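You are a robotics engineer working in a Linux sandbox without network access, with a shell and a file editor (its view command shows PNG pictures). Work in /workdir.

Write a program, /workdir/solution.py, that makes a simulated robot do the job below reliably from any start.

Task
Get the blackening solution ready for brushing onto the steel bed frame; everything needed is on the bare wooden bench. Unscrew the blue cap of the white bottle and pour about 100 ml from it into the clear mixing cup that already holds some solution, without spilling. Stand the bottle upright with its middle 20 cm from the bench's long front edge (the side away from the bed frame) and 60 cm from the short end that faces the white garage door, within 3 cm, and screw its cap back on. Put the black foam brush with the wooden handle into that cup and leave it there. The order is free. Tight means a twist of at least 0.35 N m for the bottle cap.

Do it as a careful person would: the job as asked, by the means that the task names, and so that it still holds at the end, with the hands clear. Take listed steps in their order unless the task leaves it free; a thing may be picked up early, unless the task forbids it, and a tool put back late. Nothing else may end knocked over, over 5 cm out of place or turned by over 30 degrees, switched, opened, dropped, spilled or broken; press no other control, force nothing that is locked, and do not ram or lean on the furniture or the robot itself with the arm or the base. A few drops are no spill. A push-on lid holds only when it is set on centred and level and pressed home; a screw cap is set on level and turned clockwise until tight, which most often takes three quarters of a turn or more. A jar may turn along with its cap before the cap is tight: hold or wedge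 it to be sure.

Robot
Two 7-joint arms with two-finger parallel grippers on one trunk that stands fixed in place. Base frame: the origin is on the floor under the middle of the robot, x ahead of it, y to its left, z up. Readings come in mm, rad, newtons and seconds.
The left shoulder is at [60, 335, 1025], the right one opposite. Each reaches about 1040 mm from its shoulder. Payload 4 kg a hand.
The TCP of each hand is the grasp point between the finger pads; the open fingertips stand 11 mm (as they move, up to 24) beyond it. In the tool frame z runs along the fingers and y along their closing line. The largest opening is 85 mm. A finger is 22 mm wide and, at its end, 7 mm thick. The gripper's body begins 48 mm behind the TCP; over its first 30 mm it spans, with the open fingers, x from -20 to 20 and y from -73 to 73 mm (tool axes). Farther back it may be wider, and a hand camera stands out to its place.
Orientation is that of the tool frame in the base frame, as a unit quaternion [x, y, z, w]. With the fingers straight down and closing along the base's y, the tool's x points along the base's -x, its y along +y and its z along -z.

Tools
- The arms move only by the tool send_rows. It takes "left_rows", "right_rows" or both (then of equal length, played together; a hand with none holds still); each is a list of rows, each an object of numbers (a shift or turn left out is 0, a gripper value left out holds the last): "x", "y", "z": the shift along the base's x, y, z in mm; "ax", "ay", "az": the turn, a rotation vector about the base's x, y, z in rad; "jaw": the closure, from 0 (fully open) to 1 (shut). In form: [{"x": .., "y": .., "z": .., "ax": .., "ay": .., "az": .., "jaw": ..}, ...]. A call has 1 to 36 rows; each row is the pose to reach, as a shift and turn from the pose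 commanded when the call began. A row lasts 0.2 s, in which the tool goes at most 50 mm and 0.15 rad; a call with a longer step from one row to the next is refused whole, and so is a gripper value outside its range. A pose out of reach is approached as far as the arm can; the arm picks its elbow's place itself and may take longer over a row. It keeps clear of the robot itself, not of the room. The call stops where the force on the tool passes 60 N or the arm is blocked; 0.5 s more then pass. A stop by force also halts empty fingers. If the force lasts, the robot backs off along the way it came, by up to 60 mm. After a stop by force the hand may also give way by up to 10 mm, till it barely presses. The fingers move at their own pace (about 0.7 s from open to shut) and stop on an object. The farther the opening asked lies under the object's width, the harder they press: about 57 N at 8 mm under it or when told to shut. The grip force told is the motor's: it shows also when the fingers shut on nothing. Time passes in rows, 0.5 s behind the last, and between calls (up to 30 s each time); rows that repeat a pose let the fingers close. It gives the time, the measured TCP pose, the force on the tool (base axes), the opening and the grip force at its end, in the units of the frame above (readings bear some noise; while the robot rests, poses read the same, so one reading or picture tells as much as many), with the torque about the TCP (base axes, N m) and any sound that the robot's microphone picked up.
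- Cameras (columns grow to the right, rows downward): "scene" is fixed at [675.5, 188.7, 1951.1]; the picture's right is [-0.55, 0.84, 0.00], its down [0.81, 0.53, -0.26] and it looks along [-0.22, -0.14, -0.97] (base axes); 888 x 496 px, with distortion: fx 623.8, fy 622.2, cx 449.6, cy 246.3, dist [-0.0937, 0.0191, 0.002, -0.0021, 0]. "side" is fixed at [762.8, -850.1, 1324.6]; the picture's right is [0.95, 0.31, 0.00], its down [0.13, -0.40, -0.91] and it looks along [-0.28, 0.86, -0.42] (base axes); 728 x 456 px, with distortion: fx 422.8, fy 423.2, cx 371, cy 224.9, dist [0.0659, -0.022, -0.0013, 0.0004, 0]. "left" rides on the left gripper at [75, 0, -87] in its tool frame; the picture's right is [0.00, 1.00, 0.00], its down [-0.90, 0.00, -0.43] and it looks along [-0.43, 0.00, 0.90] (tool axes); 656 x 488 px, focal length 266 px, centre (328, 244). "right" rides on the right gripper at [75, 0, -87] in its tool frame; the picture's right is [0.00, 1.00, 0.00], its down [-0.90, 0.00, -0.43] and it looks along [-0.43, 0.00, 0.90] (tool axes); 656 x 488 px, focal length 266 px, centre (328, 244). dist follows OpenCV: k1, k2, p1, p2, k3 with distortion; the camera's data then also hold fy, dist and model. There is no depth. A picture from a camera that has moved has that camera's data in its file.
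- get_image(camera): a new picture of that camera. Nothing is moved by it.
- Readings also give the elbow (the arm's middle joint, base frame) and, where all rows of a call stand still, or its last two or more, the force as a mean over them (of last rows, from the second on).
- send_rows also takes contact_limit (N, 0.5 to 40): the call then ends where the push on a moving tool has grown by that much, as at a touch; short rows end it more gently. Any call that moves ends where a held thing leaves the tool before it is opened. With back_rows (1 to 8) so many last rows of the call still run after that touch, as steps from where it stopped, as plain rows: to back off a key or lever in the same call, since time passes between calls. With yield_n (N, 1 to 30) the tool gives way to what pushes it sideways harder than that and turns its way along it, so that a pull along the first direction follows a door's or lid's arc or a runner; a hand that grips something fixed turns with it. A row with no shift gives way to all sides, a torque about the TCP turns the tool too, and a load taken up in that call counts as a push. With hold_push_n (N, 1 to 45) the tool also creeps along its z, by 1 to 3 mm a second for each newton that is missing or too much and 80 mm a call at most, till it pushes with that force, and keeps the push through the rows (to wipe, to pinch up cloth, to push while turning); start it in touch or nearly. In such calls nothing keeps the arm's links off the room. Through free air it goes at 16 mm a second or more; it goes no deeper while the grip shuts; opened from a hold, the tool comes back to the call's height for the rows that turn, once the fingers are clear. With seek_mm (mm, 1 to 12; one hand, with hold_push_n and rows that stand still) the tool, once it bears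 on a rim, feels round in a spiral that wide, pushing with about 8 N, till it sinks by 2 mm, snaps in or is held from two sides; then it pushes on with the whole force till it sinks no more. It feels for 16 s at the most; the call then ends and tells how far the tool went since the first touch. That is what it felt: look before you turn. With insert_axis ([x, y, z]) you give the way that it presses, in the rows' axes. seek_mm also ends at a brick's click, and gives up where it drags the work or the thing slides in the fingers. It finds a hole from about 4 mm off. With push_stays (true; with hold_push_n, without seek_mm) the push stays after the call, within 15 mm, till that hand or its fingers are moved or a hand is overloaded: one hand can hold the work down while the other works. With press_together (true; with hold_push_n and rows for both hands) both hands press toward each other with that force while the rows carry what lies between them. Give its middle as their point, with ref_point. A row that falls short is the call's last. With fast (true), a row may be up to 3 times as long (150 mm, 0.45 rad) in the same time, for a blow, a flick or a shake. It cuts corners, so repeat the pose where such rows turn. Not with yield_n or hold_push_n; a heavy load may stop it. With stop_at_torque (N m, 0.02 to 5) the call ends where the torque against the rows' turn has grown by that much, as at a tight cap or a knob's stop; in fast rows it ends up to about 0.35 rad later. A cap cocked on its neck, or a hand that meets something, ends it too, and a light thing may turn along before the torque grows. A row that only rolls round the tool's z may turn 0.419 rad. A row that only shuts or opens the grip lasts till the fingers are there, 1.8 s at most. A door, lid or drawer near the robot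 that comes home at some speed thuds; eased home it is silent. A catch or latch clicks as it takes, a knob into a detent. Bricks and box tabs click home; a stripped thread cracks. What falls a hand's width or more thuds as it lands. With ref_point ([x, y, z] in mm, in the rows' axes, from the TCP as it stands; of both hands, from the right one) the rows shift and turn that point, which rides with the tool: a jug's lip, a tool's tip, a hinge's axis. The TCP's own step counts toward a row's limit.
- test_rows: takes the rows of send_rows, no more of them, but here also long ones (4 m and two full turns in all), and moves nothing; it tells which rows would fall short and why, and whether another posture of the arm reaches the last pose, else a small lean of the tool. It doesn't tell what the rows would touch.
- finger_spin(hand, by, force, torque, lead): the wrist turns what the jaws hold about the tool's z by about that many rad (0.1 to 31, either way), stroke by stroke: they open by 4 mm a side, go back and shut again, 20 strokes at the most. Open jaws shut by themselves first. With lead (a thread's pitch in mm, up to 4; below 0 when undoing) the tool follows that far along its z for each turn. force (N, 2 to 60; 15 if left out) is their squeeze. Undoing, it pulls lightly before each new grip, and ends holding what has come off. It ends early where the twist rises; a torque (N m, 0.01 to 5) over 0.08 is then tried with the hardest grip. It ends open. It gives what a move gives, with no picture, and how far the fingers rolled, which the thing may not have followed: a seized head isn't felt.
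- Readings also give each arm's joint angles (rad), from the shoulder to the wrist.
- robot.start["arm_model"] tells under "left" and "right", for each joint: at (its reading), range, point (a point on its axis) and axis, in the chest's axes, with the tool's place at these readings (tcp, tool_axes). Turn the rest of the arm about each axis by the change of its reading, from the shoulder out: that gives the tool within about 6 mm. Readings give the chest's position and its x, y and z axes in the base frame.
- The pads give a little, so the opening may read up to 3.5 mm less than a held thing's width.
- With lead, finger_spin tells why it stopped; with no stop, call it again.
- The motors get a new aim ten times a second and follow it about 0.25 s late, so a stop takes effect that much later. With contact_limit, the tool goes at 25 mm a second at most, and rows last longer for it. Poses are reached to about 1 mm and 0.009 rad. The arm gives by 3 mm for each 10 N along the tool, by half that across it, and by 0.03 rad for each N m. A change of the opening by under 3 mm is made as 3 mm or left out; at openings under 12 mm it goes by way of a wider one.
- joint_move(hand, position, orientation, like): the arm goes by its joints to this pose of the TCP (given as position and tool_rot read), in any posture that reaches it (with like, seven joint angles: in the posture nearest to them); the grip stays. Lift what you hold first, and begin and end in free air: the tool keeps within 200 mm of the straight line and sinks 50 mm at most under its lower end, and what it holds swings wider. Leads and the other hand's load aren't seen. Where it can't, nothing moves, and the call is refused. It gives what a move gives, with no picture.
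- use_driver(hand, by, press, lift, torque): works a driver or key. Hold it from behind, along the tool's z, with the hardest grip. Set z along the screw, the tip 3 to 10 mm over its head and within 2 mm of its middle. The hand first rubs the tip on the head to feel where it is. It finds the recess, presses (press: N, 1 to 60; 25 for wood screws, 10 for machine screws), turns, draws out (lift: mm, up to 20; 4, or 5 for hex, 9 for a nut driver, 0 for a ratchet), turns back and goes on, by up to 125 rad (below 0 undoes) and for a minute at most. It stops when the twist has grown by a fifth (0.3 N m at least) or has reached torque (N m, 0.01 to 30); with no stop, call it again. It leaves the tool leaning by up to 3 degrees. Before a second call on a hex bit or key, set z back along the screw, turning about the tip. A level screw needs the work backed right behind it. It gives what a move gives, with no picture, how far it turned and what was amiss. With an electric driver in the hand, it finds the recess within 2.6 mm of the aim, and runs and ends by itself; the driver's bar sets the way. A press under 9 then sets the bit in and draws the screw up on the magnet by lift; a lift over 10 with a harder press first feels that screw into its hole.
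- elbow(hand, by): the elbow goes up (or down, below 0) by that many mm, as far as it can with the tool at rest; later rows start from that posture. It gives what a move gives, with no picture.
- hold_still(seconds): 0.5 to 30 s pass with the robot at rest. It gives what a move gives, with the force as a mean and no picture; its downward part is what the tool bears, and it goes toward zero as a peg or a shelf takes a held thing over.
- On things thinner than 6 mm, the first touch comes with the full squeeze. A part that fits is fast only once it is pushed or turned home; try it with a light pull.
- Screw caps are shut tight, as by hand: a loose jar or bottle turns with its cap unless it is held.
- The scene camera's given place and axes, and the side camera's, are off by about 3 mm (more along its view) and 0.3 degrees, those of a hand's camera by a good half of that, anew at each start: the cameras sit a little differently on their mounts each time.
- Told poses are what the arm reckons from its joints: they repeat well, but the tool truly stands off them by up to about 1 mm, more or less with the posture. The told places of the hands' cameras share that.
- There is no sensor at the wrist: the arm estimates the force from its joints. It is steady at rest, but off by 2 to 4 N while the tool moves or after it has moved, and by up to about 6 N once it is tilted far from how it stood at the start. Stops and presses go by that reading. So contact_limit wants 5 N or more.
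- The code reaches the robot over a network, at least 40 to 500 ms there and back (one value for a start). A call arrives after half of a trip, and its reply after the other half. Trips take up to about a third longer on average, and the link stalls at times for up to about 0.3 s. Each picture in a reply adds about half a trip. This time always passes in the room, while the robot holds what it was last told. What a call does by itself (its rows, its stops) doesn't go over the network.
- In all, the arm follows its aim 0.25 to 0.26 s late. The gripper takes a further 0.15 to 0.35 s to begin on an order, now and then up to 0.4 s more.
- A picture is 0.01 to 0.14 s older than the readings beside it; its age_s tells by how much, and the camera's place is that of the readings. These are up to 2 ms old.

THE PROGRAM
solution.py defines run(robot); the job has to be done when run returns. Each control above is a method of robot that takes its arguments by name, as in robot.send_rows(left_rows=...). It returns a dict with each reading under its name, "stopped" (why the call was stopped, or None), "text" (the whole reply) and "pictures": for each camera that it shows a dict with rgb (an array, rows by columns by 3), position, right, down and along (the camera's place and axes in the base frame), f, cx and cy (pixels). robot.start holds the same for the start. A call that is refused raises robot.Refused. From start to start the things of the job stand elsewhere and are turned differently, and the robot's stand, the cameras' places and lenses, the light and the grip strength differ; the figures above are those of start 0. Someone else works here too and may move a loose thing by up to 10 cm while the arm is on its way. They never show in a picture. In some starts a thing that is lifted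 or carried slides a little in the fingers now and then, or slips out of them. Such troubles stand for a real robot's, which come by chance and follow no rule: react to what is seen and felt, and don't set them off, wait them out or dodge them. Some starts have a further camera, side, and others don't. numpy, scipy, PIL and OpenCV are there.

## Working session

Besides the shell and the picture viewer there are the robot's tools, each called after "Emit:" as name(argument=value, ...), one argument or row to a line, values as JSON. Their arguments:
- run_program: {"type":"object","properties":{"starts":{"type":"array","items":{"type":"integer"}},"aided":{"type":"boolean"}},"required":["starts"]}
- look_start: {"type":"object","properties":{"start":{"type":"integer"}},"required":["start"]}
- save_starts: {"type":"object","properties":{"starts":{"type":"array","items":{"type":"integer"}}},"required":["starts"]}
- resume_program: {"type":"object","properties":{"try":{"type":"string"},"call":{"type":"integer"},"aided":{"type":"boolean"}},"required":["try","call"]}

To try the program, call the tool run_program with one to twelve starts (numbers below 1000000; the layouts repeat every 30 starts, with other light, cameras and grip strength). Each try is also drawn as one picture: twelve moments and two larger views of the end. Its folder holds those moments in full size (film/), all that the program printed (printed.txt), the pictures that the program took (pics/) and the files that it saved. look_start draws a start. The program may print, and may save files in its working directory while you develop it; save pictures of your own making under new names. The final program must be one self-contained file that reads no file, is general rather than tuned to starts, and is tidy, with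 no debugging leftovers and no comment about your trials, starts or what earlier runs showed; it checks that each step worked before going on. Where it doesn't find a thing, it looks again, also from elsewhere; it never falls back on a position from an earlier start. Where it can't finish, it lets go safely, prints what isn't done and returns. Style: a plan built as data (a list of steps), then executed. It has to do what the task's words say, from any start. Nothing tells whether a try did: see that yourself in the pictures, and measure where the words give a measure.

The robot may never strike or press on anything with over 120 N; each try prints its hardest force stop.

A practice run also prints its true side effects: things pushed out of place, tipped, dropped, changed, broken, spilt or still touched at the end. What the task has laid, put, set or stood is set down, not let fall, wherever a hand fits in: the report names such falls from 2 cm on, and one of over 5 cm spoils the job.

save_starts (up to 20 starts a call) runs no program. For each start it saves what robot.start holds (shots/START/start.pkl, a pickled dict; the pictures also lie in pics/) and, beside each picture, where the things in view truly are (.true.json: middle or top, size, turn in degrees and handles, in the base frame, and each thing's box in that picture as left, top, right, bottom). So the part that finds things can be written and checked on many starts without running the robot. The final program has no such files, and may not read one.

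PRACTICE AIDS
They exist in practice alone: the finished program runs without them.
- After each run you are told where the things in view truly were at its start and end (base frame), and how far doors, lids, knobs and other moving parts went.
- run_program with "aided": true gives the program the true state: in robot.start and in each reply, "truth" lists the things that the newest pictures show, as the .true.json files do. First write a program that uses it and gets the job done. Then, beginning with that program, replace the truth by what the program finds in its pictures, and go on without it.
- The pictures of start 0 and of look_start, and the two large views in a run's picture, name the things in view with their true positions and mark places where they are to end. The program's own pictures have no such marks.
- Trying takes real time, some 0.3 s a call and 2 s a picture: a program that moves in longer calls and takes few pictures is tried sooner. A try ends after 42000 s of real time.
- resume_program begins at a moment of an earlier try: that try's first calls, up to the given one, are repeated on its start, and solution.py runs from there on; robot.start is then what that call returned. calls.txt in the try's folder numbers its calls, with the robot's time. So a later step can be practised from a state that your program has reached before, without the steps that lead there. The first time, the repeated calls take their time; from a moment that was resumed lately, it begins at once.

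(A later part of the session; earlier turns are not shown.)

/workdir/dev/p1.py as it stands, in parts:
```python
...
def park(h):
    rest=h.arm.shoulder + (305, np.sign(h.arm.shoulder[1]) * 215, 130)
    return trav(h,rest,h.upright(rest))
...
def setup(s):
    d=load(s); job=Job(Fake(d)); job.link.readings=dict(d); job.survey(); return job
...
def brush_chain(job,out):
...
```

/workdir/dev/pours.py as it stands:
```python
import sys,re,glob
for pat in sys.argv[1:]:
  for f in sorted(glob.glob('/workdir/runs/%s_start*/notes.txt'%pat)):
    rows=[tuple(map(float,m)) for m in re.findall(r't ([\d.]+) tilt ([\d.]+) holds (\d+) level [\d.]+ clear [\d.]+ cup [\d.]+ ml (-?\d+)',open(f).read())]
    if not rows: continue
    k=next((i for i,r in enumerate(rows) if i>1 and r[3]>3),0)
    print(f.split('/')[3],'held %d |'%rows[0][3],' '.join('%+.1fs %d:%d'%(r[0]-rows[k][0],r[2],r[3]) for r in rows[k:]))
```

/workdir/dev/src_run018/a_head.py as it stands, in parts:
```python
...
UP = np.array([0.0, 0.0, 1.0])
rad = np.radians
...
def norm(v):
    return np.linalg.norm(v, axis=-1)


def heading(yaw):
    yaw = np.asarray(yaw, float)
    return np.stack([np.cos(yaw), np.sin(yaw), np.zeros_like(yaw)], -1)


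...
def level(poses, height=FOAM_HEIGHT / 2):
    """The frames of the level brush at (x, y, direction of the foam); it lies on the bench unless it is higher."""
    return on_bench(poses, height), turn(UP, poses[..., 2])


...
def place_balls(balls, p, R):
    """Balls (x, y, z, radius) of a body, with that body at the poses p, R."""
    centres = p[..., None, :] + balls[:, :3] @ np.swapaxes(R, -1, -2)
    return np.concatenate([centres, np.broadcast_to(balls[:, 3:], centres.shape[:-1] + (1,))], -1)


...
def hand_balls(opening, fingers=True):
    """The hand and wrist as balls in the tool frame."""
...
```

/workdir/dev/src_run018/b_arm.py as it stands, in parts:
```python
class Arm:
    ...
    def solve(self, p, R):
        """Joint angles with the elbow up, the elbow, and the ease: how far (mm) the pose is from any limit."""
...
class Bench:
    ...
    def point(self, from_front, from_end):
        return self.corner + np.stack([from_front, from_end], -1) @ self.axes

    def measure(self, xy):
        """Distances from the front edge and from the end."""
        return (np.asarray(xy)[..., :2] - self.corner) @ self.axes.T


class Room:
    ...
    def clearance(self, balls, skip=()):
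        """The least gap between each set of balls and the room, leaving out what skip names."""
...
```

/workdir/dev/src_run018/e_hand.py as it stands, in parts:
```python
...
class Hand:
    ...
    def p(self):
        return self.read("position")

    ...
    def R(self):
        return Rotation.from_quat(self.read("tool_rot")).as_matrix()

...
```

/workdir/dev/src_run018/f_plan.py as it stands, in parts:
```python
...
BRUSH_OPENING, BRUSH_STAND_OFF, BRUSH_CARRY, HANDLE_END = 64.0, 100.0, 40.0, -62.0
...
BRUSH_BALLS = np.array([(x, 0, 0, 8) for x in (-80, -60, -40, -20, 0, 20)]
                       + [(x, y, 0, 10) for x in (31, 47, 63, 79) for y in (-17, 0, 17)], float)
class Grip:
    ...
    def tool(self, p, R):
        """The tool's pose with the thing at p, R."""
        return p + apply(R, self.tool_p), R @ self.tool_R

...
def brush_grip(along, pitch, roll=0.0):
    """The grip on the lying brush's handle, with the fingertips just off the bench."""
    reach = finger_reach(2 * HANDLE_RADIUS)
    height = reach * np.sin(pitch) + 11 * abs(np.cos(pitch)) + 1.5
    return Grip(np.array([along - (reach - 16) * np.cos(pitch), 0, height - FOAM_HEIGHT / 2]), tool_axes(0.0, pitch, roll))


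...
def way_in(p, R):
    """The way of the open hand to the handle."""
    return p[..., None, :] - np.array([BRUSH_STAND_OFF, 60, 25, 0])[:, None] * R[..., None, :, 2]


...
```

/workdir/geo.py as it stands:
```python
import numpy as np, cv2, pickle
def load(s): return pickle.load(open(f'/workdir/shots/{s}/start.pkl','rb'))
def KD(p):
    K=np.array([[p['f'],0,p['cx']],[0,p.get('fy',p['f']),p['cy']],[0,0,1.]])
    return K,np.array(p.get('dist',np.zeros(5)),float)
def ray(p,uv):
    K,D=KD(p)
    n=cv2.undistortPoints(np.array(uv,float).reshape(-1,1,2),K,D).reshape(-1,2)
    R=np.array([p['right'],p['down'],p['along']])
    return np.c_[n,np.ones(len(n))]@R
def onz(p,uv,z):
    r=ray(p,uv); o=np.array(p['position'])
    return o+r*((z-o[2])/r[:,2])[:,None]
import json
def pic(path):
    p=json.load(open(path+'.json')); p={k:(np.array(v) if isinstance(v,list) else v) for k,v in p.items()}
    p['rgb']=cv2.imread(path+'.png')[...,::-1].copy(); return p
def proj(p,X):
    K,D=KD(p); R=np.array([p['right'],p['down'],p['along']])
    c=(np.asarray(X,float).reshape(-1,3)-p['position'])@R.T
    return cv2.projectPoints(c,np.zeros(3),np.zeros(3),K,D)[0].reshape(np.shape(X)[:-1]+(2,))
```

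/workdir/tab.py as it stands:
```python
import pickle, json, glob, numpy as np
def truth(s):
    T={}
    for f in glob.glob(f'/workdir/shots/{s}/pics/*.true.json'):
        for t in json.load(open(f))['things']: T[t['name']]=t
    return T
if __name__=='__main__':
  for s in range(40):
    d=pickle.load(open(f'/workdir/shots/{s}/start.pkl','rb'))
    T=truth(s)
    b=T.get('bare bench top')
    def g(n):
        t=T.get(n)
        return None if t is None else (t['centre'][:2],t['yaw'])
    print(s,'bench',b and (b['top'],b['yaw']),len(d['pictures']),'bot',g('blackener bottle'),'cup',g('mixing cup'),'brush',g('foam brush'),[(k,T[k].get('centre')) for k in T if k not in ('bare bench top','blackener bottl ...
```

View /workdir/runs/023_start173/film.png

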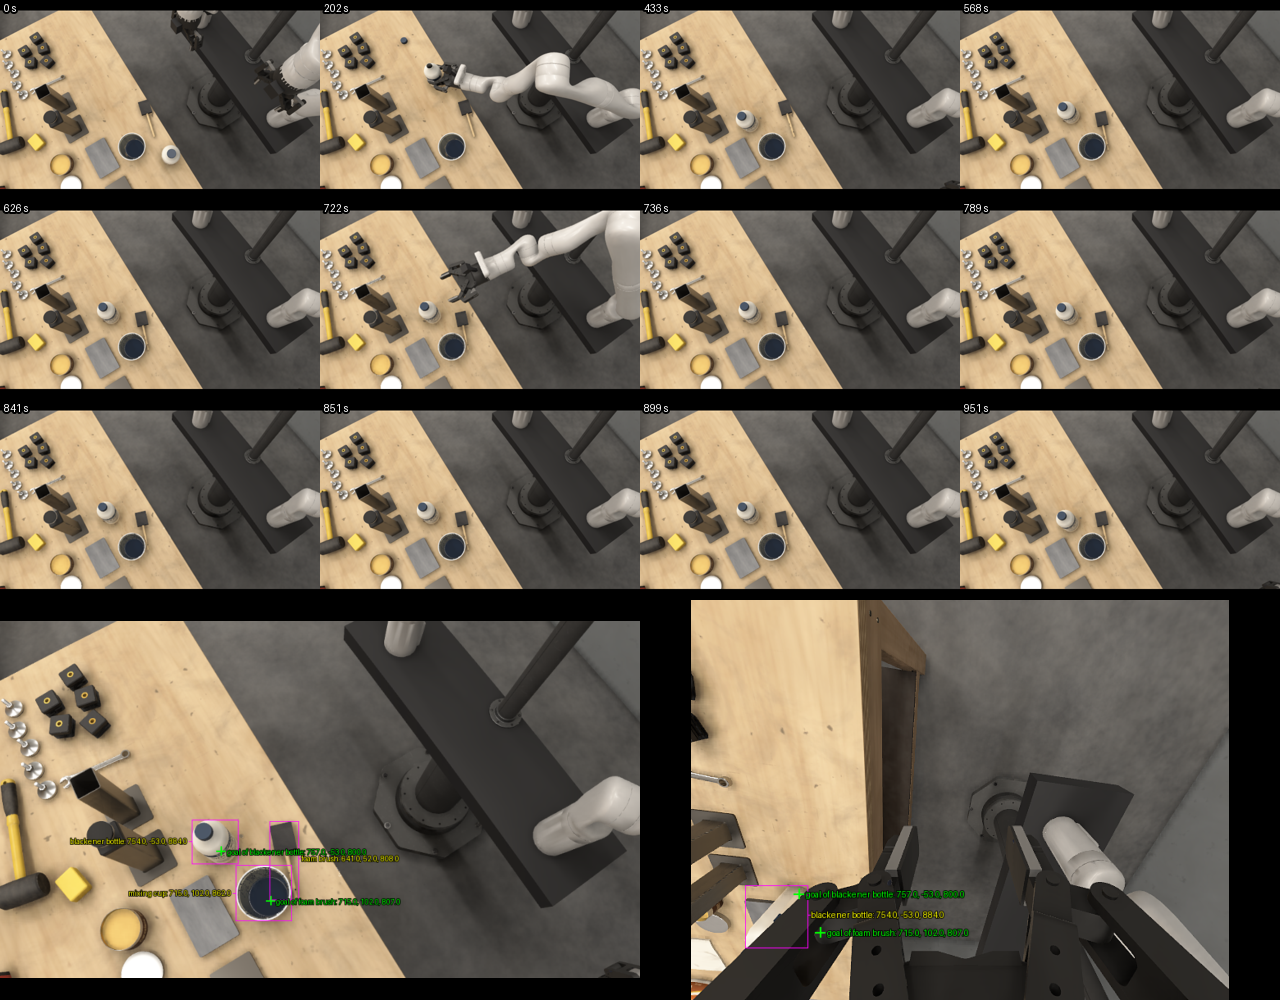

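```bash
cd /workdir && for s in 72 73 79; do echo "=== $s"; grep -n -B7 -A7 TROUBLE runs/023_start$s/notes.txt | cut -c1-200; done; python3 dev/pours.py 023; grep -h "cap seen" runs/023_start*/notes.txt | paste - - | cut -c1-140
```

```text
=== 72
110-t 377 cup far [694.54 412.67] 0.71
111-t 377 brush far [ 682.1  -318.95    3.07] 0.88
112-t 377 brush far [ 682.1  -318.95    3.07] 0.88
113-brush plan 4.05 right along 0 pitch 90 rolled 1 by [29.06 71.73  2.44] to [160. 790.] yaw -43 RELAY
114-right travel [ 687.13 -312.3   926.35] cost 0.25 0.0 0.0 1 [ 0.03  0.86 -0.    0.91 -0.    1.37 -0.1 ]
115-brush near [ 680.33 -314.66    3.09] 0.86
116-between the fingers 0.03 [-0.33 -0.14 -0.05]
117:TROUBLE the brush is not between the fingers
118-t 398 ===== put the brush into the cup
119-t 398 cup far [694.54 412.67] 0.71
120-right travel [ 364.93 -545.01 1154.9 ] cost 0.25 0.0 0.0 1 [-0.61  0.14 -0.    1.36  0.    1.64 -0.08]
121-t 402 bottle far [754.67 -53.34] 0.80
122-t 402 cup far [694.54 412.67] 0.71
123-t 402 brush far [ 727.39 -243.11    3.07] 0.84
124-MOVED brush [ 680.33 -314.66    3.09] [ 727.39 -243.11    3.07]
=== 73
108-t 321 ===== stand the bottle in its place
109-held [6.3  0.48 0.58 0.01] 0.69 True 68.0
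110-t 321 cup far [610.69 122.75] 0.71
111-t 321 brush far [ 659.52 -401.97    0.69] 0.89
112-held [6.6  0.91 0.63 0.01] 0.75 True 68.0
113-set down [ 706.19 -100.56    1.06   -0.35]
114-t 335 bottle close [ 720.58 -102.81] 0.59
115:TROUBLE the bottle does not stand where it should
116-t 335 ===== stand the bottle in its place
117-t 335 bottle far [ 709.85 -104.9 ] 0.71
118-left travel [596.24 -60.54 883.  ] cost 0.28 110.0 110.0 1 [ 0.85  0.67  0.    2.08 -0.59 -1.01  0.22]
119-t 341 bottle close [704.72 -99.25] 0.58
120-t 343 bottle close [705.05 -99.44] 0.56
121-held [ 0.4  -0.48  1.83  0.11] 0.64 True 84.8
122-held [2.97 0.88 0.69 0.01] 0.72 True 67.6
=== 79
118-bare at cup 0.00
119-right stopped: stopped in row 9 (right hand): the held thing left the tool; the commanded pose is now the measured one [ 566.  -364.3  860.2] [ 1.4 -1.6  1.7]
120-right short [ 566.  -364.3  860.2] [ 573.   -230.95  859.61] [-0.57  0.83 -0.21  1.51 -0.57  1.11  2.21]  [317.9, -502.1, 1310.0]
121-right joints allow a turn about the tool's z of: [5.585, -2.094]
122-chest position: [-0.1, 0.1, 1024.7]
123-chest axes: [[1.0, 0.0, 0.0001], [0.0, 1.0, 0.0], [-0.0001, 0.0, 1.0]]
124-stopped in row 9 (right hand): the held thing left the tool; the commanded pose is now the measured one
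125:TROUBLE the right hand did not get there (stopped in row 9 (right hand): the held thing left the tool; the commanded pose is now the measured one)
126-t 361 ===== put the brush into the cup
127-t 361 cup far [601.03  40.22] 0.69
128-right travel [ 364.93 -544.91 1154.7 ] cost 0.26 50.0 0.0 1 [-0.61  0.14 -0.    1.36 -0.    1.64  2.22]
129-t 365 bottle far [ 657.22 -105.65] 0.75
130-t 365 cup far [601.03  39.92] 0.68
131-t 365 brush far [ 578.13 -350.      1.3 ] 0.80
132-t 365 bottle far [ 657.22 -105.89] 0.75
023_start149 held 119 | +0.0s 279:7 +1.2s 247:14 +3.5s 247:29 +10.9s 167:104 +17.0s 425:95 +21.7s 531:95
023_start160 held 106 | +0.0s 221:17 +3.0s 221:18 +12.4s 130:102 +19.6s 395:89 +34.8s 397:102 +40.4s 531:103
023_start173 held 116 | +0.0s 195:5 +1.9s 167:15 +4.7s 167:49 +12.5s 107:100 +19.3s 373:94 +25.0s 531:93
023_start72 held 108 | +0.0s 247:4 +1.6s 223:5 +3.2s 198:10 +5.9s 197:23 +14.4s 109:107 +21.5s 377:102 +27.2s 531:104
023_start73 held 103 | +0.0s 220:4 +1.3s 200:4 +2.6s 167:17 +4.9s 167:37 +12.4s 90:126 +18.4s 362:107 +23.4s 531:108
023_start74 held 107 | +0.0s 248:18 +2.3s 248:26 +9.6s 165:92 +15.3s 423:74 +28.6s 408:100 +33.0s 531:101
023_start75 held 110 | +0.0s 222:7 +1.1s 193:8 +3.4s 193:19 +11.2s 97:108 +17.0s 370:99 +21.7s 531:97
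023_start76 held 109 | +0.0s 278:18 +2.4s 278:19 +10.1s 184:85 +16.1s 435:72 +29.8s 421:98 +34.4s 531:98
023_start77 held 113 | +0.0s 252:5 +1.9s 223:14 +4.9s 223:46 +13.3s 153:113 +20.6s 417:107 +26.2s 531:106
023_start78 held 112 | +0.0s 166:22 +2.5s 168:48 +9.4s 100:92 +15.6s 375:90 +29.3s 359:106 +34.0s 531:105
023_start79 held 112 | +0.0s 249:20 +2.2s 249:10 +10.4s 145:116 +16.2s 409:102 +20.9s 531:101
023_start80 held 113 | +0.0s 251:6 +1.7s 221:20 +4.4s 224:24 +12.8s 132:115 +19.7s 404:101 +24.8s 531:102
cap seen at [  1.08  -0.63 156.39] 0.65	cap seen at [  0.81  -0.47 156.43] 0.64
cap seen at [  1.46   0.77 154.7 ] 0.63	cap seen at [  1.39  -1.7  154.73] 0.58
cap seen at [  1.26   1.04 154.21] 0.67	cap seen at [  4.36  -0.48 154.24] 0.60
cap seen at [ -0.91   0.   153.22] 0.57	cap seen at [  0.84  -1.18 152.92] 0.52
cap seen at [ -0.61   1.87 156.57] 0.65	cap seen at [  4.3   -3.85 156.89] 0.59
cap seen at [  2.68   2.12 157.99] 0.63	cap seen at [  5.74  -4.31 156.81] 0.54
cap seen at [ -0.01   0.41 157.94] 0.59	cap seen at [  0.52  -0.16 157.69] 0.62
cap seen at [  0.74   0.1  154.25] 0.55	cap seen at [  1.58  -2.73 154.25] 0.58
cap seen at [  0.45   1.23 153.94] 0.57	cap seen at [  5.28  -2.42 153.91] 0.59
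cap seen at [ -0.69  -0.51 156.64] 0.64	cap seen at [  6.7    1.15 156.35] 0.57
cap seen at [  1.38   1.62 155.47] 0.55	cap seen at [  7.    -2.81 155.05] 0.51
cap seen at [ -0.19   1.15 154.85] 0.63	cap seen at [  3.35  -3.62 155.01] 0.67
```

```bash
cd /workdir && cat dev/lib.py && cat dev/p1.py && cat dev/p9.py | head -60; ls dev
```

```text
import sys, glob, json, pickle, time; sys.path.insert(0,'/workdir')
_src=''.join(open(f).read() for f in sorted(glob.glob('/workdir/src/*.py')))
open('/tmp/all.py','w').write(_src)
exec(compile(_src,'/tmp/all.py','exec'))
from geo import load, pic
from tab import truth
np.set_printoptions(precision=2,suppress=True,linewidth=170)
# offline planner test on saved starts
from lib import *
class Fake:
    class Refused(Exception): pass
    def __init__(s,d): s.start=d
    def get_image(s,camera): return {'pictures':s.start['pictures']}
def put(hand,p,R,width=None):
    q,e,_=hand.arm.solve(p,R); r=hand.link.readings
    r[hand.name+'_position']=p; r[hand.name+'_tool_rot']=Rotation.from_matrix(R).as_quat(); r[hand.name+'_joint angles']=q; r[hand.name+'_elbow']=e
    if width is not None: r[hand.name+'_grip_width']=width
def trav(hand,p,R):
    c=hand.plan_travel(p,R); dq=np.abs(np.diff(np.vstack([hand.read('joint angles'),c[3]]),axis=0)).max(1).sum(); put(hand,p,R); return '%.1f(%d,%d,%.1f%s)'%(*c[:3],dq,'v'*(len(c[3])-1))
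def park(h):
    rest=h.arm.shoulder + (305, np.sign(h.arm.shoulder[1]) * 215, 130)
    return trav(h,rest,h.upright(rest))
import lib; lib.note=lambda *a:None
def setup(s):
    d=load(s); job=Job(Fake(d)); job.link.readings=dict(d); job.survey(); return job
def hold(job): job.grip=SIDE_GRIP; job.left.load=SIDE_GRIP.load(BOTTLE_BALLS); job.room.bottle=None
def brush_chain(job,out):
    room=job.room
    for _ in range(3):
        lib.note=lambda *a:out.append('\n     '+' '.join(map(str,a)))
        move=plan_pick(job.hands,room.brush); lib.note=lambda *a:None
        hand,grip,pose,_,dip=move
        p,R=grip.tool(*level(room.brush)); job.link.readings[hand.name+'_grip_width']=64; out+=[trav(hand,way_in(p,R)[0],R)]
        if dip is not None: break
        p,R=grip.tool(*level(pose)); room.brush=pose; put(hand,way_in(p,R)[0],R,64); out+=[park(hand)]
    else: raise Trouble('no dip')
    room.brush=None; put(hand,*grip.tool(*dipping(room.cup,*dip,HIGH_CARRY)),10); plan_sinking(hand,grip); room.dipped=True; p,R=grip.tool(*dipping(room.cup,*dip,0)); put(hand,backing_away(p,R)[-1],R,64); out+=[park(hand)]
def chain(job,out):
    L,Rr=job.hands; room=job.room
    try:
        out+=[park(Rr)]; yaws,costs=side_costs(L,room.bottle); k=cheapest(costs+np.abs(yaws-rad(-35))/8,'take'); yaw=yaws[k]
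        out+=['take %.0f %.1f'%(np.degrees(yaw),costs[k]),trav(L,*side_approach(room.bottle,yaw,STAND_OFF))]
        put(L,*side_approach(room.bottle,yaw,0.),68.5); hold(job); place=job.bottle_place()
        c=work_costs(L,Rr,place[None])[0]; out+=['here %.1f'%c]
        if c>=0.9:
            place,(p,R)=plan_work_spot(L,Rr,job.grip,place); put(L,*side_approach(place[:2],place[3],0.)); out+=['->%d,%d,%d %.1f lift %d'%(*place[:2],np.degrees(place[3]),work_costs(L,Rr,place[None])[0],p[0,2]-883)]
        over=on_bench(place,CAP_TOP+CAP_LOOK); Rr.link.readings['right_grip_width']=52; out+=[trav(Rr,over,Rr.upright(over,0.54))]; Rr.load=CAP_BALLS; put(Rr,over,Rr.upright(over,0),33)
        xy=plan_cap_spot(Rr); out+=['cap %d,%d'%tuple(xy),trav(Rr,on_bench(xy,75),Rr.upright(on_bench(xy,75)))]; Rr.load=NO_BALLS; room.cap=xy; put(Rr,on_bench(xy,107),Rr.R,52)
        out+=[park(Rr)]
        lib.note=lambda *a:out.append(' '.join(map(str,a[:1])))
        yaw,side,way,watch=plan_pour(L,Rr,job.grip,job.bottle_place(),[]); lib.note=lambda *a:None
        put(L,way[0][-1],way[1][-1]); eye=watch[0]+watch[1]@CAMERA_AT
        out+=['eye %d %d'%(norm(eye[:2]-room.cup),eye[2]-800),trav(Rr,*watch),park(Rr)]
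        place,(p,R)=plan_work_spot(L,Rr,job.grip,job.bottle_place()); put(L,*side_approach(place[:2],place[3],0.)); out+=['\n      ->%d,%d,%d %.1f'%(*place[:2],np.degrees(place[3]),work_costs(L,Rr,place[None])[0])]
        over=on_bench(xy,CAP_HEIGHT+2+CAP_LOOK); out+=[trav(Rr,over,Rr.upright(over,0.54))]; put(Rr,over,Rr.upright(over,-2.6),33); Rr.load=CAP_BALLS; room.cap=None
        over=on_bench(place,CAP_TOP+CAP_LOOK); out+=[trav(Rr,over,Rr.upright(over,WRIST_END))]; Rr.load=NO_BALLS; out+=[park(Rr)]
        goal=room.bench.point(200.,600.); yaws,costs=side_costs(L,goal); ends=np.c_[np.tile(goal,(len(yaws),1)),0*yaws,yaws]
        e,(p,R)=best_carry(L,job.grip,place,ends,costs+np.abs(yaws-place[3])/8,'goal'); out+=['goal gap %d yaw %d lift %d'%(standing_gap(room,goal),np.degrees(e[3]),p[0,2]-883)]
        job.grip=None; L.load=NO_BALLS; room.bottle=goal; put(L,*side_approach(goal,e[3],STAND_OFF),85); out+=[park(L)]
        brush_chain(job,out)
    except Trouble as e: out+=['TROUBLE',str(e)]
    return out
if __name__=='__main__':
  for s in map(int,sys.argv[1:]):
    t=time.time(); job=setup(s); room=job.room; out=['%2d'%s]; T=truth(s)
    out+=['err b%.0f c%.0f br%.0f'%tuple(norm(np.array(T[n]['centre'][:2])-getattr(room,k)[:2]) for n,k in (('blackener bottle','bottle'),('mixing cup','cup'),('foam brush','brush')))]
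    print(*chain(job,out),'t%.0f'%(time.time()-t),flush=True)
# top view of brush plans
from p1 import *
ims=[]
for s in map(int,sys.argv[1:]):
    job=setup(s); room=job.room; park(job.left); park(job.right); room.bottle=room.bench.point(200.,600.)
    k=0.6; im=np.full((330,700,3),255,np.uint8)
    px=lambda xy:tuple(np.round(((room.bench.measure(xy)[::-1]*(1,-1))+(20,420))*k).astype(int))
    cv2.line(im,px(room.bench.point(0,0)),px(room.bench.point(0,1300)),(0,0,0),1)
    cells=room.cells()
    for c,h in zip(cells.reshape(-1,2),room.heights.ravel()):
        if h>0: cv2.circle(im,px(c),3,(200,200,200) if h<140 else (120,120,120),-1)
    cv2.circle(im,px(room.bottle),int(36*k),(255,0,0),2); cv2.circle(im,px(room.cup),int(52*k),(0,150,0),2)
    def draw(m,A,col):
        cv2.line(im,px(m-87*A[:,0]),px(m+22*A[:,0]),col,1)
        cv2.polylines(im,[np.array([px(m+a*A[:,0]+b*A[:,1]) for a,b in((22,-25),(87,-25),(87,25),(22,25))])],True,col,1)
    txt='%d:'%s
    for n in range(4):
        move=plan_pick(job.hands,room.brush); c,way=plan_brush_way(room.brush,move); txt+=' %s %.1f(w%.1f)'%(move.hand.name[0],move.cost,c)
        M,A=move.grip.thing(*way)
        for m,a in zip(M[::2],A[::2]): draw(m,a,(0,0,255) if move.hand.name=='right' else (255,0,255))
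        room.brush=move.end
        if move.dip is not None:
            M,A=rising(move.end,*dipping(room.cup,*move.dip,HIGH_CARRY))
            for m,a in zip(M[::2],A[::2]): draw(m,a,(0,160,255))
            p,R=move.grip.tool(M,A); cv2.line(im,px(p[-1]),px(p[-1]-310*R[-1][:,2]),(0,0,0),2)
            break
    cv2.putText(im,txt,(5,320),0,0.6,(0,0,0),1); ims.append(im)
while len(ims)%2: ims.append(ims[0]*0)
cv2.imwrite('/workdir/pics/z.png',np.vstack([np.hstack(ims[i:i+2]) for i in range(0,len(ims),2)]))
b1.py
base.py
c1.py
c2.py
c2e.py
c3.py
c4.py
c5.py
c6.py
c7.py
crop.py
d1.py
e1.py
e2.py
ed.py
h1.py
h2.py
h3.py
h4.py
h5.py
h6.py
inhand.json
k1.py
k2.py
lib.py
maps.py
mk.sh
mont.py
notes.txt
p1.py
p2.py
p3.py
p4.py
p5.py
p6.py
p7.py
p8.py
p9.py
pours.py
q1.py
s1.py
s2.py
s3.py
s4.py
s5.py
src_run017
src_run018
t1.py
t2.py
t3.py
t4.py
t5.py
t6.py
t7.py
t8.py
t9.py
unwrap.py
watchpics.py
x_brush.py
x_grip.py
x_hand.py
x_hang.py
```

```bash
cd /workdir && grep -h MOVED runs/01[5-9]_*/notes.txt runs/02*/notes.txt | cut -c1-120; cat > dev/p10.py <<'EOF'
# brush shifted by the mover: which tight places can be planned?
from p1 import *
import copy
rng=np.random.default_rng(int(sys.argv[2]) if len(sys.argv)>2 else 0)
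tot=tight=bad=0
for s in eval(sys.argv[1]):
    job=setup(s); room=job.room; park(job.left); park(job.right); room.bottle=room.bench.point(200.,600.)
    base=room.brush.copy(); saved=dict(job.link.readings); n=0
    for k in range(40):
        b=base+np.r_[rng.uniform(50,100)*heading(rng.uniform(0,7))[:2],0]
        balls=place_balls(BRUSH_BALLS,*level(b))
        if room.bench.measure(b)[0]<20: continue
        cupgap=(norm(balls[:,:2]-room.cup)-balls[:,3]-40).min()
        if cupgap<3 or room.clearance(balls,('brush','bench','cup'))<-3: continue
        tot+=1
        gap=room.clearance(balls,('brush','bench'))
        if gap>45: continue
        tight+=1
        if n>=3: continue
        n+=1
        job.link.readings=dict(saved); room.brush=b; room.dipped=False; out=[]; t=time.time()
        try: brush_chain(job,out); res='ok '
        except Trouble as e: res='BAD '+str(e); bad+=1
        if any('inf' in o for o in out): res='INF'
        print(s,b,'gap %d cup %d bottle %d'%(gap,cupgap,(norm(balls[:,:2]-room.bottle)-balls[:,3]-36).min()),res,'t%.0f'%(time.time()-t),*[o.strip()[:60] for o in out if 'plan' in o],flush=True)
print(tot,tight,bad)
EOF
cd dev && (timeout 560 python3 p10.py 'range(0,15)' > /tmp/a.txt & timeout 560 python3 p10.py 'range(15,30)' > /tmp/b.txt; wait); cat /tmp/a.txt /tmp/b.txt | cut -c1-190
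```

```text
MOVED brush [ 605.46 -308.81    3.8 ] [ 659.1  -347.07    3.71]
MOVED brush [ 666.   -234.5     1.55] [ 666.62 -220.4     1.56]
MOVED brush [ 662.09 -245.34    2.97] [ 692.77 -158.96    2.98]
MOVED brush [676.31 302.14  -1.45] [615.61 272.69   4.87]
MOVED brush [ 717.42 -292.73   -0.92] [ 755.71 -355.37    5.37]
MOVED brush [624.08 166.95   1.36] [592.83 112.32   1.31]
MOVED cap [ 628.11 -414.82] [ 631.77 -398.6 ]
MOVED brush [ 669.58 -242.5    -0.87] [ 667.35 -227.92    5.41]
MOVED brush [593.63  11.49   4.47] [641.86  46.12   4.41]
MOVED brush [ 680.33 -314.66    3.09] [ 727.39 -243.11    3.07]
0 [ 660.3  -304.24    3.79] gap 36 cup 567 bottle 172 ok  t4 brush plan 3.04 right along 0 pitch 90 rolled 0 by [-86.8  - brush plan 2.07 left along -66 pitch 58 rolled 0 by [ 21.62 
0 [ 698.75 -300.65    3.79] gap -1 cup 575 bottle 184 ok  t4 brush plan 3.50 right along 0 pitch 90 rolled 0 by [-125.25  brush plan 2.07 left along -66 pitch 58 rolled 0 by [ 21.62 
0 [ 683.14 -290.24    3.79] gap 13 cup 560 bottle 167 ok  t4 brush plan 3.25 right along 0 pitch 90 rolled 0 by [-109.64  brush plan 2.07 left along -66 pitch 58 rolled 0 by [ 21.62 
1 [ 631.89 -342.77    6.13] gap 17 cup 645 bottle 286 ok  t2 brush plan 2.12 left along -68 pitch 42 rolled 0 by [-55.54 
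1 [ 623.7  -330.      6.13] gap 25 cup 632 bottle 273 ok  t2 brush plan 1.95 left along -67 pitch 49 rolled 0 by [-47.34 
1 [ 651.78 -290.4     6.13] gap 4 cup 593 bottle 235 ok  t3 brush plan 2.35 left along -66 pitch 58 rolled 0 by [-75.42 
2 [ 722.37 -241.93    1.06] gap 20 cup 274 bottle 72 ok  t6 brush plan 5.48 right along -62 pitch 90 rolled 0 by [-55.93 brush plan 4.29 left along -68 pitch 42 rolled 0 by [-32.05 
2 [ 751.73 -388.24    1.06] gap 6 cup 419 bottle 220 ok  t5 brush plan 5.90 right along -65 pitch 70 rolled 0 by [-85.29 brush plan 4.29 left along -68 pitch 42 rolled 0 by [-32.05 
2 [ 688.69 -213.08    1.06] gap 36 cup 234 bottle 36 ok  t5 brush plan 5.48 right along -62 pitch 90 rolled 0 by [-22.25 brush plan 4.29 left along -68 pitch 42 rolled 0 by [-32.05 
3 [ 771.7  -246.23    4.32] gap 35 cup 482 bottle 35 ok  t2 brush plan 4.76 right along 3 pitch 110 rolled 0 by [-97.04  brush plan 3.19 left along -66 pitch 58 rolled 0 by [-23.7  
3 [ 800.88 -263.08    4.32] gap 10 cup 506 bottle 67 BAD there is no way to take the brush t0
3 [ 673.71 -219.9     4.32] gap 19 cup 443 bottle 19 ok  t2 brush plan 4.10 right along 0 pitch 90 rolled 0 by [ 41.04 - brush plan 2.88 left along -66 pitch 58 rolled 0 by [-63.8  
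4 [ 808.09 -403.62    3.94] gap 12 cup 650 bottle 263 ok  t3 brush plan 4.87 right along 3 pitch 110 rolled 0 by [-130.96 brush plan 3.34 left along -66 pitch 58 rolled 0 by [-65.1  
4 [ 787.73 -463.15    3.94] gap 3 cup 704 bottle 314 ok  t3 brush plan 4.89 right along 3 pitch 110 rolled 0 by [-110.59 brush plan 3.34 left along -66 pitch 58 rolled 0 by [-65.1  
4 [ 799.92 -417.64    3.94] gap 8 cup 662 bottle 273 ok  t3 brush plan 4.86 right along 3 pitch 110 rolled 0 by [-122.79 brush plan 3.34 left along -66 pitch 58 rolled 0 by [-65.1  
7 [ 773.94 -264.67    3.95] gap 4 cup 380 bottle 159 BAD there is no way to take the brush t2
7 [ 740.78 -234.83    3.95] gap 38 cup 336 bottle 115 ok  t6 brush plan 3.47 right along 3 pitch 110 rolled 1 by [-74.36  brush plan 2.32 right along -66 pitch 58 rolled 0 by [-116.9
7 [ 758.11 -320.28    3.95] gap 20 cup 415 bottle 198 ok  t6 brush plan 3.59 right along 3 pitch 110 rolled 1 by [-91.69  brush plan 2.32 right along -66 pitch 58 rolled 0 by [-116.9
8 [ 815.99 -172.75    4.24] gap 28 cup 450 bottle 67 ok  t2 brush plan 4.46 right along 5 pitch 130 rolled 0 by [-143.19 brush plan 2.71 left along -66 pitch 58 rolled 0 by [-53.63 
8 [ 825.04 -173.92    4.24] gap 20 cup 455 bottle 76 ok  t2 brush plan 4.68 right along 5 pitch 130 rolled 0 by [-152.25 brush plan 2.71 left along -66 pitch 58 rolled 0 by [-53.63 
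8 [ 846.73 -255.71    4.24] gap -2 cup 538 bottle 142 BAD there is no way to take the brush t1
9 [ 672.89 -574.45    3.  ] gap 44 cup 548 bottle 409 ok  t5 brush plan 2.66 right along 0 pitch 90 rolled 1 by [ -7.13 2 brush plan 1.42 right along -66 pitch 58 rolled 0 by [-63.62
9 [ 672.04 -579.54    3.  ] gap 42 cup 553 bottle 414 ok  t5 brush plan 2.67 right along 0 pitch 90 rolled 1 by [ -6.28 2 brush plan 1.42 right along -66 pitch 58 rolled 0 by [-63.62
9 [ 714.25 -562.75    3.  ] gap 10 cup 535 bottle 391 ok  t5 brush plan 2.85 right along 3 pitch 110 rolled 1 by [-48.49  brush plan 1.42 right along -66 pitch 58 rolled 0 by [-63.62
10 [ 724.09 -280.9     2.97] gap 1 cup 439 bottle 164 ok  t6 brush plan 3.68 right along 3 pitch 110 rolled 1 by [-58.61  brush plan 2.56 left along -66 pitch 58 rolled 0 by [-89.84 
10 [ 705.77 -206.42    2.97] gap 18 cup 365 bottle 94 ok  t5 brush plan 3.83 right along 3 pitch 110 rolled 1 by [-80.29  brush plan 2.61 left along -66 pitch 58 rolled 0 by [-49.84 
10 [ 707.64 -295.1     2.97] gap 22 cup 453 bottle 181 ok  t5 brush plan 3.61 right along 0 pitch 90 rolled 1 by [-2.15 -2 brush plan 2.62 left along -66 pitch 58 rolled 0 by [-129.84
11 [ 667.6  -329.95    1.27] gap 37 cup 703 bottle 202 ok  t4 brush plan 2.66 right along -65 pitch 70 rolled 0 by [-50.14 brush plan 0.38 left along -66 pitch 58 rolled 0 by [  7.97 
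11 [ 683.79 -356.54    1.27] gap 40 cup 731 bottle 230 ok  t4 brush plan 2.75 right along -65 pitch 70 rolled 0 by [-66.33 brush plan 0.38 left along -66 pitch 58 rolled 0 by [  7.97 
11 [ 687.84 -364.52    1.27] gap 44 cup 739 bottle 238 ok  t4 brush plan 2.82 right along -65 pitch 70 rolled 0 by [-70.39 brush plan 0.38 left along -66 pitch 58 rolled 0 by [  7.97 
12 [ 763.11 -290.82    3.1 ] gap 9 cup 634 bottle 174 ok  t2 brush plan 4.52 right along 3 pitch 110 rolled 1 by [-87.32  brush plan 2.90 left along -66 pitch 58 rolled 0 by [-53.83 
12 [ 732.26 -375.35    3.1 ] gap 40 cup 719 bottle 262 ok  t3 brush plan 4.19 right along 0 pitch 90 rolled 1 by [-16.77   brush plan 3.10 left along -66 pitch 58 rolled 0 by [-93.53 
12 [ 762.6  -293.73    3.1 ] gap 10 cup 637 bottle 177 ok  t2 brush plan 4.52 right along 3 pitch 110 rolled 1 by [-86.81  brush plan 2.90 left along -66 pitch 58 rolled 0 by [-53.83 
13 [ 708.96 -425.16    0.69] gap 32 cup 458 bottle 221 ok  t5 brush plan 5.69 right along 0 pitch 90 rolled 0 by [-45.21   brush plan 4.71 left along -66 pitch 58 rolled 0 by [-75.8  
13 [ 721.52 -420.6     0.69] gap 28 cup 458 bottle 220 ok  t6 brush plan 5.69 right along -62 pitch 90 rolled 0 by [-57.77 brush plan 4.71 left along -66 pitch 58 rolled 0 by [-75.8  
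13 [ 714.82 -375.7     0.69] gap 12 cup 414 bottle 175 ok  t6 brush plan 5.69 right along -62 pitch 90 rolled 0 by [-51.03 brush plan 4.43 left along -66 pitch 58 rolled 0 by [-75.84 
14 [ 703.51 -537.51    6.06] gap 7 cup 722 bottle 384 ok  t5 brush plan 4.19 right along -65 pitch 70 rolled 0 by [  3.63 brush plan 2.40 left along -66 pitch 58 rolled 0 by [-123.47
14 [ 673.39 -563.3     6.06] gap 35 cup 748 bottle 409 ok  t5 brush plan 3.79 right along -65 pitch 70 rolled 0 by [ 33.75 brush plan 2.40 left along -66 pitch 58 rolled 0 by [-123.47
14 [ 713.44 -508.79    6.06] gap 1 cup 693 bottle 355 BAD there is no way to take the brush t2
524 169 4
15 [ 734.06 -146.83    4.73] gap 19 cup 353 bottle 19 ok  t3 brush plan 3.83 right along 3 pitch 110 rolled 0 by [-59.03  brush plan 2.66 left along -66 pitch 58 rolled 0 by [-30.93 
15 [ 849.79 -214.98    4.73] gap 12 cup 459 bottle 114 BAD there is no way to take the brush t1
15 [ 834.17 -204.57    4.73] gap 27 cup 442 bottle 97 BAD there is no way to take the brush t1
16 [ 683.15 -451.54    1.34] gap 26 cup 594 bottle 272 ok  t6 brush plan 2.96 right along -62 pitch 90 rolled 0 by [-63.91 brush plan 0.91 left along -66 pitch 58 rolled 0 by [-23.47 
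16 [ 685.   -426.43    1.34] gap 30 cup 570 bottle 247 ok  t7 brush plan 2.89 right along -62 pitch 90 rolled 0 by [-65.75 brush plan 0.91 left along -66 pitch 58 rolled 0 by [-23.47 
16 [ 690.63 -431.83    1.34] gap 23 cup 577 bottle 253 ok  t7 brush plan 2.89 right along -62 pitch 90 rolled 0 by [-71.39 brush plan 0.91 left along -66 pitch 58 rolled 0 by [-23.47 
18 [ 680.01 -162.62    0.52] gap 24 cup 195 bottle 24 ok  t2 brush plan 1.47 right along -66 pitch 58 rolled 0 by [-82.15
18 [ 709.19 -179.47    0.52] gap 12 cup 225 bottle 53 ok  t2 brush plan 1.57 right along -66 pitch 58 rolled 0 by [-111.3
18 [ 582.02 -136.28    0.52] gap 24 cup 124 bottle 24 ok  t4 brush plan 2.27 right along -62 pitch 90 rolled 0 by [  81.3 brush plan 1.29 right along -66 pitch 58 rolled 0 by [-65.55
21 [ 695.84 -342.74    0.84] gap 36 cup 494 bottle 228 ok  t5 brush plan 3.16 right along -62 pitch 90 rolled 0 by [ 13.14 brush plan 2.08 left along -66 pitch 58 rolled 0 by [-122.27
21 [ 676.1  -371.06    0.84] gap 42 cup 518 bottle 255 ok  t5 brush plan 3.21 right along -62 pitch 90 rolled 0 by [ 32.88 brush plan 2.08 left along -66 pitch 58 rolled 0 by [-122.27
21 [ 695.5  -391.29    0.84] gap 23 cup 541 bottle 276 ok  t5 brush plan 3.24 right along -62 pitch 90 rolled 0 by [ 13.48 brush plan 2.08 left along -66 pitch 58 rolled 0 by [-122.27
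23 [619.19 101.83   4.47] gap 28 cup 42 bottle 110 BAD there is no way to take the brush t1
23 [628.24 100.67   4.47] gap 20 cup 34 bottle 102 BAD there is no way to take the brush t0
23 [655.76 -36.37   4.47] gap 10 cup 24 bottle 47 BAD there is no way to take the brush t1
25 [ 746.34 -247.82    1.44] gap 14 cup 459 bottle 28 ok  t3 brush plan 3.44 right along -67 pitch 49 rolled 0 by [-82.05 brush plan 0.65 left along -66 pitch 58 rolled 0 by [-35.52 
25 [ 625.02 -240.13    1.44] gap 33 cup 432 bottle 33 ok  t3 brush plan 2.42 right along -62 pitch 90 rolled 0 by [ -0.98 brush plan 0.70 left along -66 pitch 58 rolled 0 by [ 4.73 5
25 [ 622.66 -242.87    1.44] gap 37 cup 434 bottle 37 ok  t4 brush plan 2.39 right along -62 pitch 90 rolled 0 by [  1.38 brush plan 0.70 left along -66 pitch 58 rolled 0 by [ 4.73 5
26 [ 695.15 -251.85    2.53] gap 43 cup 282 bottle 107 ok  t4 brush plan 4.52 right along 0 pitch 90 rolled 0 by [ 11.42 - brush plan 3.32 left along -66 pitch 58 rolled 0 by [-160.02
27 [ 736.9  -445.56    3.59] gap 33 cup 752 bottle 317 ok  t4 brush plan 3.85 right along 3 pitch 110 rolled 0 by [-64.64  brush plan 2.58 left along -66 pitch 58 rolled 0 by [  4.25 
27 [ 766.35 -392.07    3.59] gap 17 cup 710 bottle 271 ok  t4 brush plan 3.84 right along 3 pitch 110 rolled 0 by [-94.05  brush plan 2.53 left along -66 pitch 58 rolled 0 by [  4.2  
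27 [ 735.5  -476.59    3.59] gap 42 cup 782 bottle 347 ok  t4 brush plan 3.90 right along 3 pitch 110 rolled 0 by [-63.24  brush plan 2.58 left along -66 pitch 58 rolled 0 by [  4.25 
28 [ 815.31 -287.31    4.26] gap 13 cup 335 bottle 187 ok  t2 brush plan 4.41 right along 5 pitch 130 rolled 0 by [-138.23 brush plan 2.56 left along -66 pitch 58 rolled 0 by [-38.53 
28 [ 827.86 -282.75    4.26] gap 1 cup 334 bottle 188 BAD there is no way to take the brush t1
28 [ 821.17 -237.84    4.26] gap 7 cup 289 bottle 146 ok  t2 brush plan 4.78 right along 5 pitch 130 rolled 0 by [-144.09 brush plan 2.56 left along -66 pitch 58 rolled 0 by [-38.53 
519 112 6
```

```bash
cd /workdir && cat > dev/p11.py <<'EOF'
from p1 import *
cases=[(23,(642.,46.,4.41)),(3,(800.88,-263.08,4.32)),(7,(773.94,-264.67,3.95)),(8,(846.73,-255.71,4.24)),(14,(713.44,-508.79,6.06)),(15,(849.79,-214.98,4.73)),(15,(834.17,-204.57,4.73)),(23,(619.19,101.83,4.47)),(23,(628.24,100.67,4.47)),(23,(655.76,-36.37,4.47)),(28,(827.86,-282.75,4.26))]
for s,b in cases:
    job=setup(s); room=job.room; park(job.left); park(job.right); room.bottle=room.bench.point(200.,600.)
    room.brush=b=np.array(b); print('==',s,b,'cup',room.cup,'bottle',room.bottle,'front',room.bench.corner[0], 'lifted gap %.0f'%room.clearance(place_balls(BRUSH_BALLS,*level(b,BRUSH_CARRY)),('brush','bench')))
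    if len(sys.argv)>1:
        out=[]
        try: brush_chain(job,out); print('ok',*out)
        except Trouble as e: print('BAD',*out)
        continue
    for hand in job.hands:
        for along in (0,-30,HANDLE_END):
            line=[]
            for pitch in (35,50,70,90,110,130,145):
                best=None
                for roll in (0,np.pi):
                    g=brush_grip(along,rad(pitch),roll); p,R=g.tool(*level(b[None]))
                    path=np.concatenate([way_in(p,R),p[:,None]+BRUSH_CARRY*UP],1); RR=np.broadcast_to(R[:,None],path.shape+(3,))
                    q,el,ease=hand.arm.solve(path,RR)
                    gaps=[hand.gap(path,RR,el,hand_balls(o),('brush','bench'),hand.other.balls).min() for o in (64,36)]
                    v=(min(ease.min()-8,gaps[1]),ease.min(),*gaps)
                    best=v if best is None else max(best,v)
                line.append('%3d:%4d %3d %3d'%(pitch,*best[1:]) if best[1]>-10 else '%3d:'%pitch+' '*12)
            if any(l[4:].strip() for l in line): print(hand.name[0],'%3d'%along,' | '.join(line))
EOF
cd dev && python3 p11.py
```

```text
== 23 [642.    46.     4.41] cup [714.54 102.  ] bottle [756.05 -50.86] front 555.8022161025871 lifted gap -9
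l   0  35:  61 -70 -66 |  50:  82 -55 -54 |  70:  97 -29 -30 |  90:  81 -17 -17 | 110:  38  10  12 | 130:             | 145:            
l -30  35:  52 -66 -53 |  50:  74 -69 -61 |  70:  93 -53 -46 |  90:  86 -30 -30 | 110:  53 -18 -13 | 130:   3 -18 -14 | 145:            
l -62  35:  37 -52 -46 |  50:  65 -57 -51 |  70:  88 -68 -55 |  90:  90 -60 -51 | 110:  66 -45 -41 | 130:  25 -45 -33 | 145:            
r   0  35:             |  50:             |  70:             |  90:  16 -17 -17 | 110: 132  10  12 | 130: 146  10  11 | 145:  97  10  10
r -30  35:             |  50:             |  70:             |  90:             | 110: 130 -18 -13 | 130: 155 -18 -14 | 145: 127 -18 -15
r -62  35:             |  50:             |  70:             |  90:             | 110:  96 -45 -41 | 130: 166 -45 -33 | 145: 135 -45 -34
== 3 [ 800.88 -263.08    4.32] cup [684.39 345.02] bottle [ 754.97 -108.33] front 555.975265621076 lifted gap 13
r   0  35:             |  50:             |  70:             |  90:             | 110:  30  -9  -3 | 130:  84  -4   7 | 145: 105   0  10
r -30  35:             |  50:             |  70:             |  90:             | 110:  17 -20 -15 | 130:  74 -15  -5 | 145:  98 -12  -1
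r -62  35:             |  50:             |  70:             |  90:             | 110:   0 -24 -19 | 130:  61 -22 -17 | 145:  89 -17 -12
== 7 [ 773.94 -264.67    3.95] cup [555.11 122.16] bottle [706.37 -44.92] front 506.1953641435995 lifted gap 4
r   0  35:             |  50:             |  70:             |  90:             | 110: 123  36  40 | 130: 163  36  39 | 145: 136  36  38
r -30  35:             |  50:             |  70:             |  90:             | 110:  92  11  18 | 130: 172  11  17 | 145: 143  10  16
r -62  35:             |  50:             |  70:             |  90:             | 110:  59 -13  -4 | 130: 169 -13  -5 | 145: 152 -13  -6
== 8 [ 846.73 -255.71    4.24] cup [629.56 344.83] bottle [753.04 -50.37] front 553.8201583597546 lifted gap 12
r   0  35:             |  50:             |  70:             |  90:             | 110:             | 130:  42  -3   3 | 145:  72  -3   7
r -30  35:             |  50:             |  70:             |  90:             | 110:             | 130:  28 -21 -10 | 145:  60 -18  -7
r -62  35:             |  50:             |  70:             |  90:             | 110:             | 130:  10 -27 -24 | 145:  46 -26 -18
== 14 [ 713.44 -508.79    6.06] cup [617.48 250.27] bottle [707.47 -98.49] front 508.9771297346896 lifted gap 5
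r   0  35:  45  75  76 |  50:  88  75  77 |  70: 169  33  33 |  90:  38  -7  -7 | 110:             | 130:             | 145:            
r -30  35:  30 101 103 |  50:  74 101 104 |  70: 152  63  63 |  90:  81  21  21 | 110:             | 130:             | 145:            
r -62  35:  15 130 132 |  50:  59 130 132 |  70: 134  95  95 |  90: 106  52  52 | 110:             | 130:             | 145:            
== 15 [ 849.79 -214.98    4.73] cup [622.79 319.05] bottle [754.84  -7.1 ] front 554.210436064531 lifted gap 13
== 15 [ 834.17 -204.57    4.73] cup [622.79 319.05] bottle [754.84  -7.1 ] front 554.210436064531 lifted gap 28
== 23 [619.19 101.83   4.47] cup [714.54 102.  ] bottle [756.05 -50.86] front 555.8022161025871 lifted gap 29
l   0  35:  70 -27 -14 |  50:  93 -28 -19 |  70: 113 -33 -28 |  90: 110 -28 -23 | 110:  83 -15  -5 | 130:  40  -5   2 | 145:  -8  -5   6
l -30  35:  62 -10  -2 |  50:  86 -16  -6 |  70: 109 -24 -16 |  90: 112 -33 -28 | 110:  89 -28 -23 | 130:  52 -23 -12 | 145:  18 -19  -9
l -62  35:  52   2  12 |  50:  78   2  12 |  70: 104  -3   4 |  90: 113 -18 -14 | 110:  96 -33 -27 | 130:  63 -31 -26 | 145:  33 -29 -19
r   0  35:             |  50:             |  70:             |  90:  -2 -28 -23 | 110: 144 -15  -5 | 130: 150  -5   2 | 145: 122  -5   6
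r -30  35:             |  50:             |  70:             |  90:             | 110: 112 -28 -23 | 130: 160 -23 -12 | 145: 130 -19  -9
r -62  35:             |  50:             |  70:             |  90:             | 110:  77 -33 -27 | 130: 172 -31 -26 | 145: 139 -29 -19
== 23 [628.24 100.67   4.47] cup [714.54 102.  ] bottle [756.05 -50.86] front 555.8022161025871 lifted gap 21
l   0  35:  68 -35 -23 |  50:  90 -37 -25 |  70: 109 -42 -37 |  90: 107 -36 -31 | 110:  79 -22 -12 | 130:  34 -13  -4 | 145:            
l -30  35:  59 -17  -9 |  50:  83 -22 -13 |  70: 105 -31 -22 |  90: 108 -42 -36 | 110:  86 -37 -32 | 130:  49 -32 -21 | 145:  12 -27 -18
l -62  35:  49  -4   4 |  50:  75  -4   5 |  70: 101  -8   0 |  90: 109 -24 -20 | 110:  92 -41 -36 | 130:  60 -40 -35 | 145:  30 -38 -27
r   0  35:             |  50:             |  70:             |  90:             | 110: 133 -22 -12 | 130: 155 -13  -4 | 145: 127 -13  -2
r -30  35:             |  50:             |  70:             |  90:             | 110: 102 -37 -32 | 130: 165 -32 -21 | 145: 135 -27 -18
r -62  35:             |  50:             |  70:             |  90:             | 110:  67 -41 -36 | 130: 177 -40 -35 | 145: 144 -38 -27
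== 23 [655.76 -36.37   4.47] cup [714.54 102.  ] bottle [756.05 -50.86] front 555.8022161025871 lifted gap 10
l   0  35:  83 -61 -61 |  50:  85 -42 -42 |  70:  59 -12 -12 |  90:   7  -6  -1 | 110:             | 130:             | 145:            
l -30  35:  74 -66 -66 |  50:  80 -48 -48 |  70:  62 -33 -33 |  90:  19  -4  -1 | 110:             | 130:             | 145:            
l -62  35:  61 -69 -69 |  50:  73 -57 -57 |  70:  64 -40 -40 |  90:  30 -19 -19 | 110:             | 130:             | 145:            
r   0  35:             |  50:             |  70:             |  90:  57  -6  -1 | 110: 149   2   9 | 130: 155  10  20 | 145: 111  15  23
r -30  35:             |  50:             |  70:             |  90:  29  -4  -1 | 110: 146  -7  -1 | 130: 161  -2   7 | 145: 141   0  12
r -62  35:             |  50:             |  70:             |  90:  -1 -19 -19 | 110: 129  -5   0 | 130: 169  -7  -2 | 145: 146  -4   0
== 28 [ 827.86 -282.75    4.26] cup [750.59 154.57] bottle [757.49  -3.56] front 558.8098752092642 lifted gap 1
r   0  35:             |  50:             |  70:             |  90:             | 110:   0  19  26 | 130:  57  17  20 | 145:  81  10  11
r -30  35:             |  50:             |  70:             |  90:             | 110:             | 130:  45  13   8 | 145:  73  12   7
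r -62  35:             |  50:             |  70:             |  90:             | 110:             | 130:  30  -6 -10 | 145:  61  -7 -10
```

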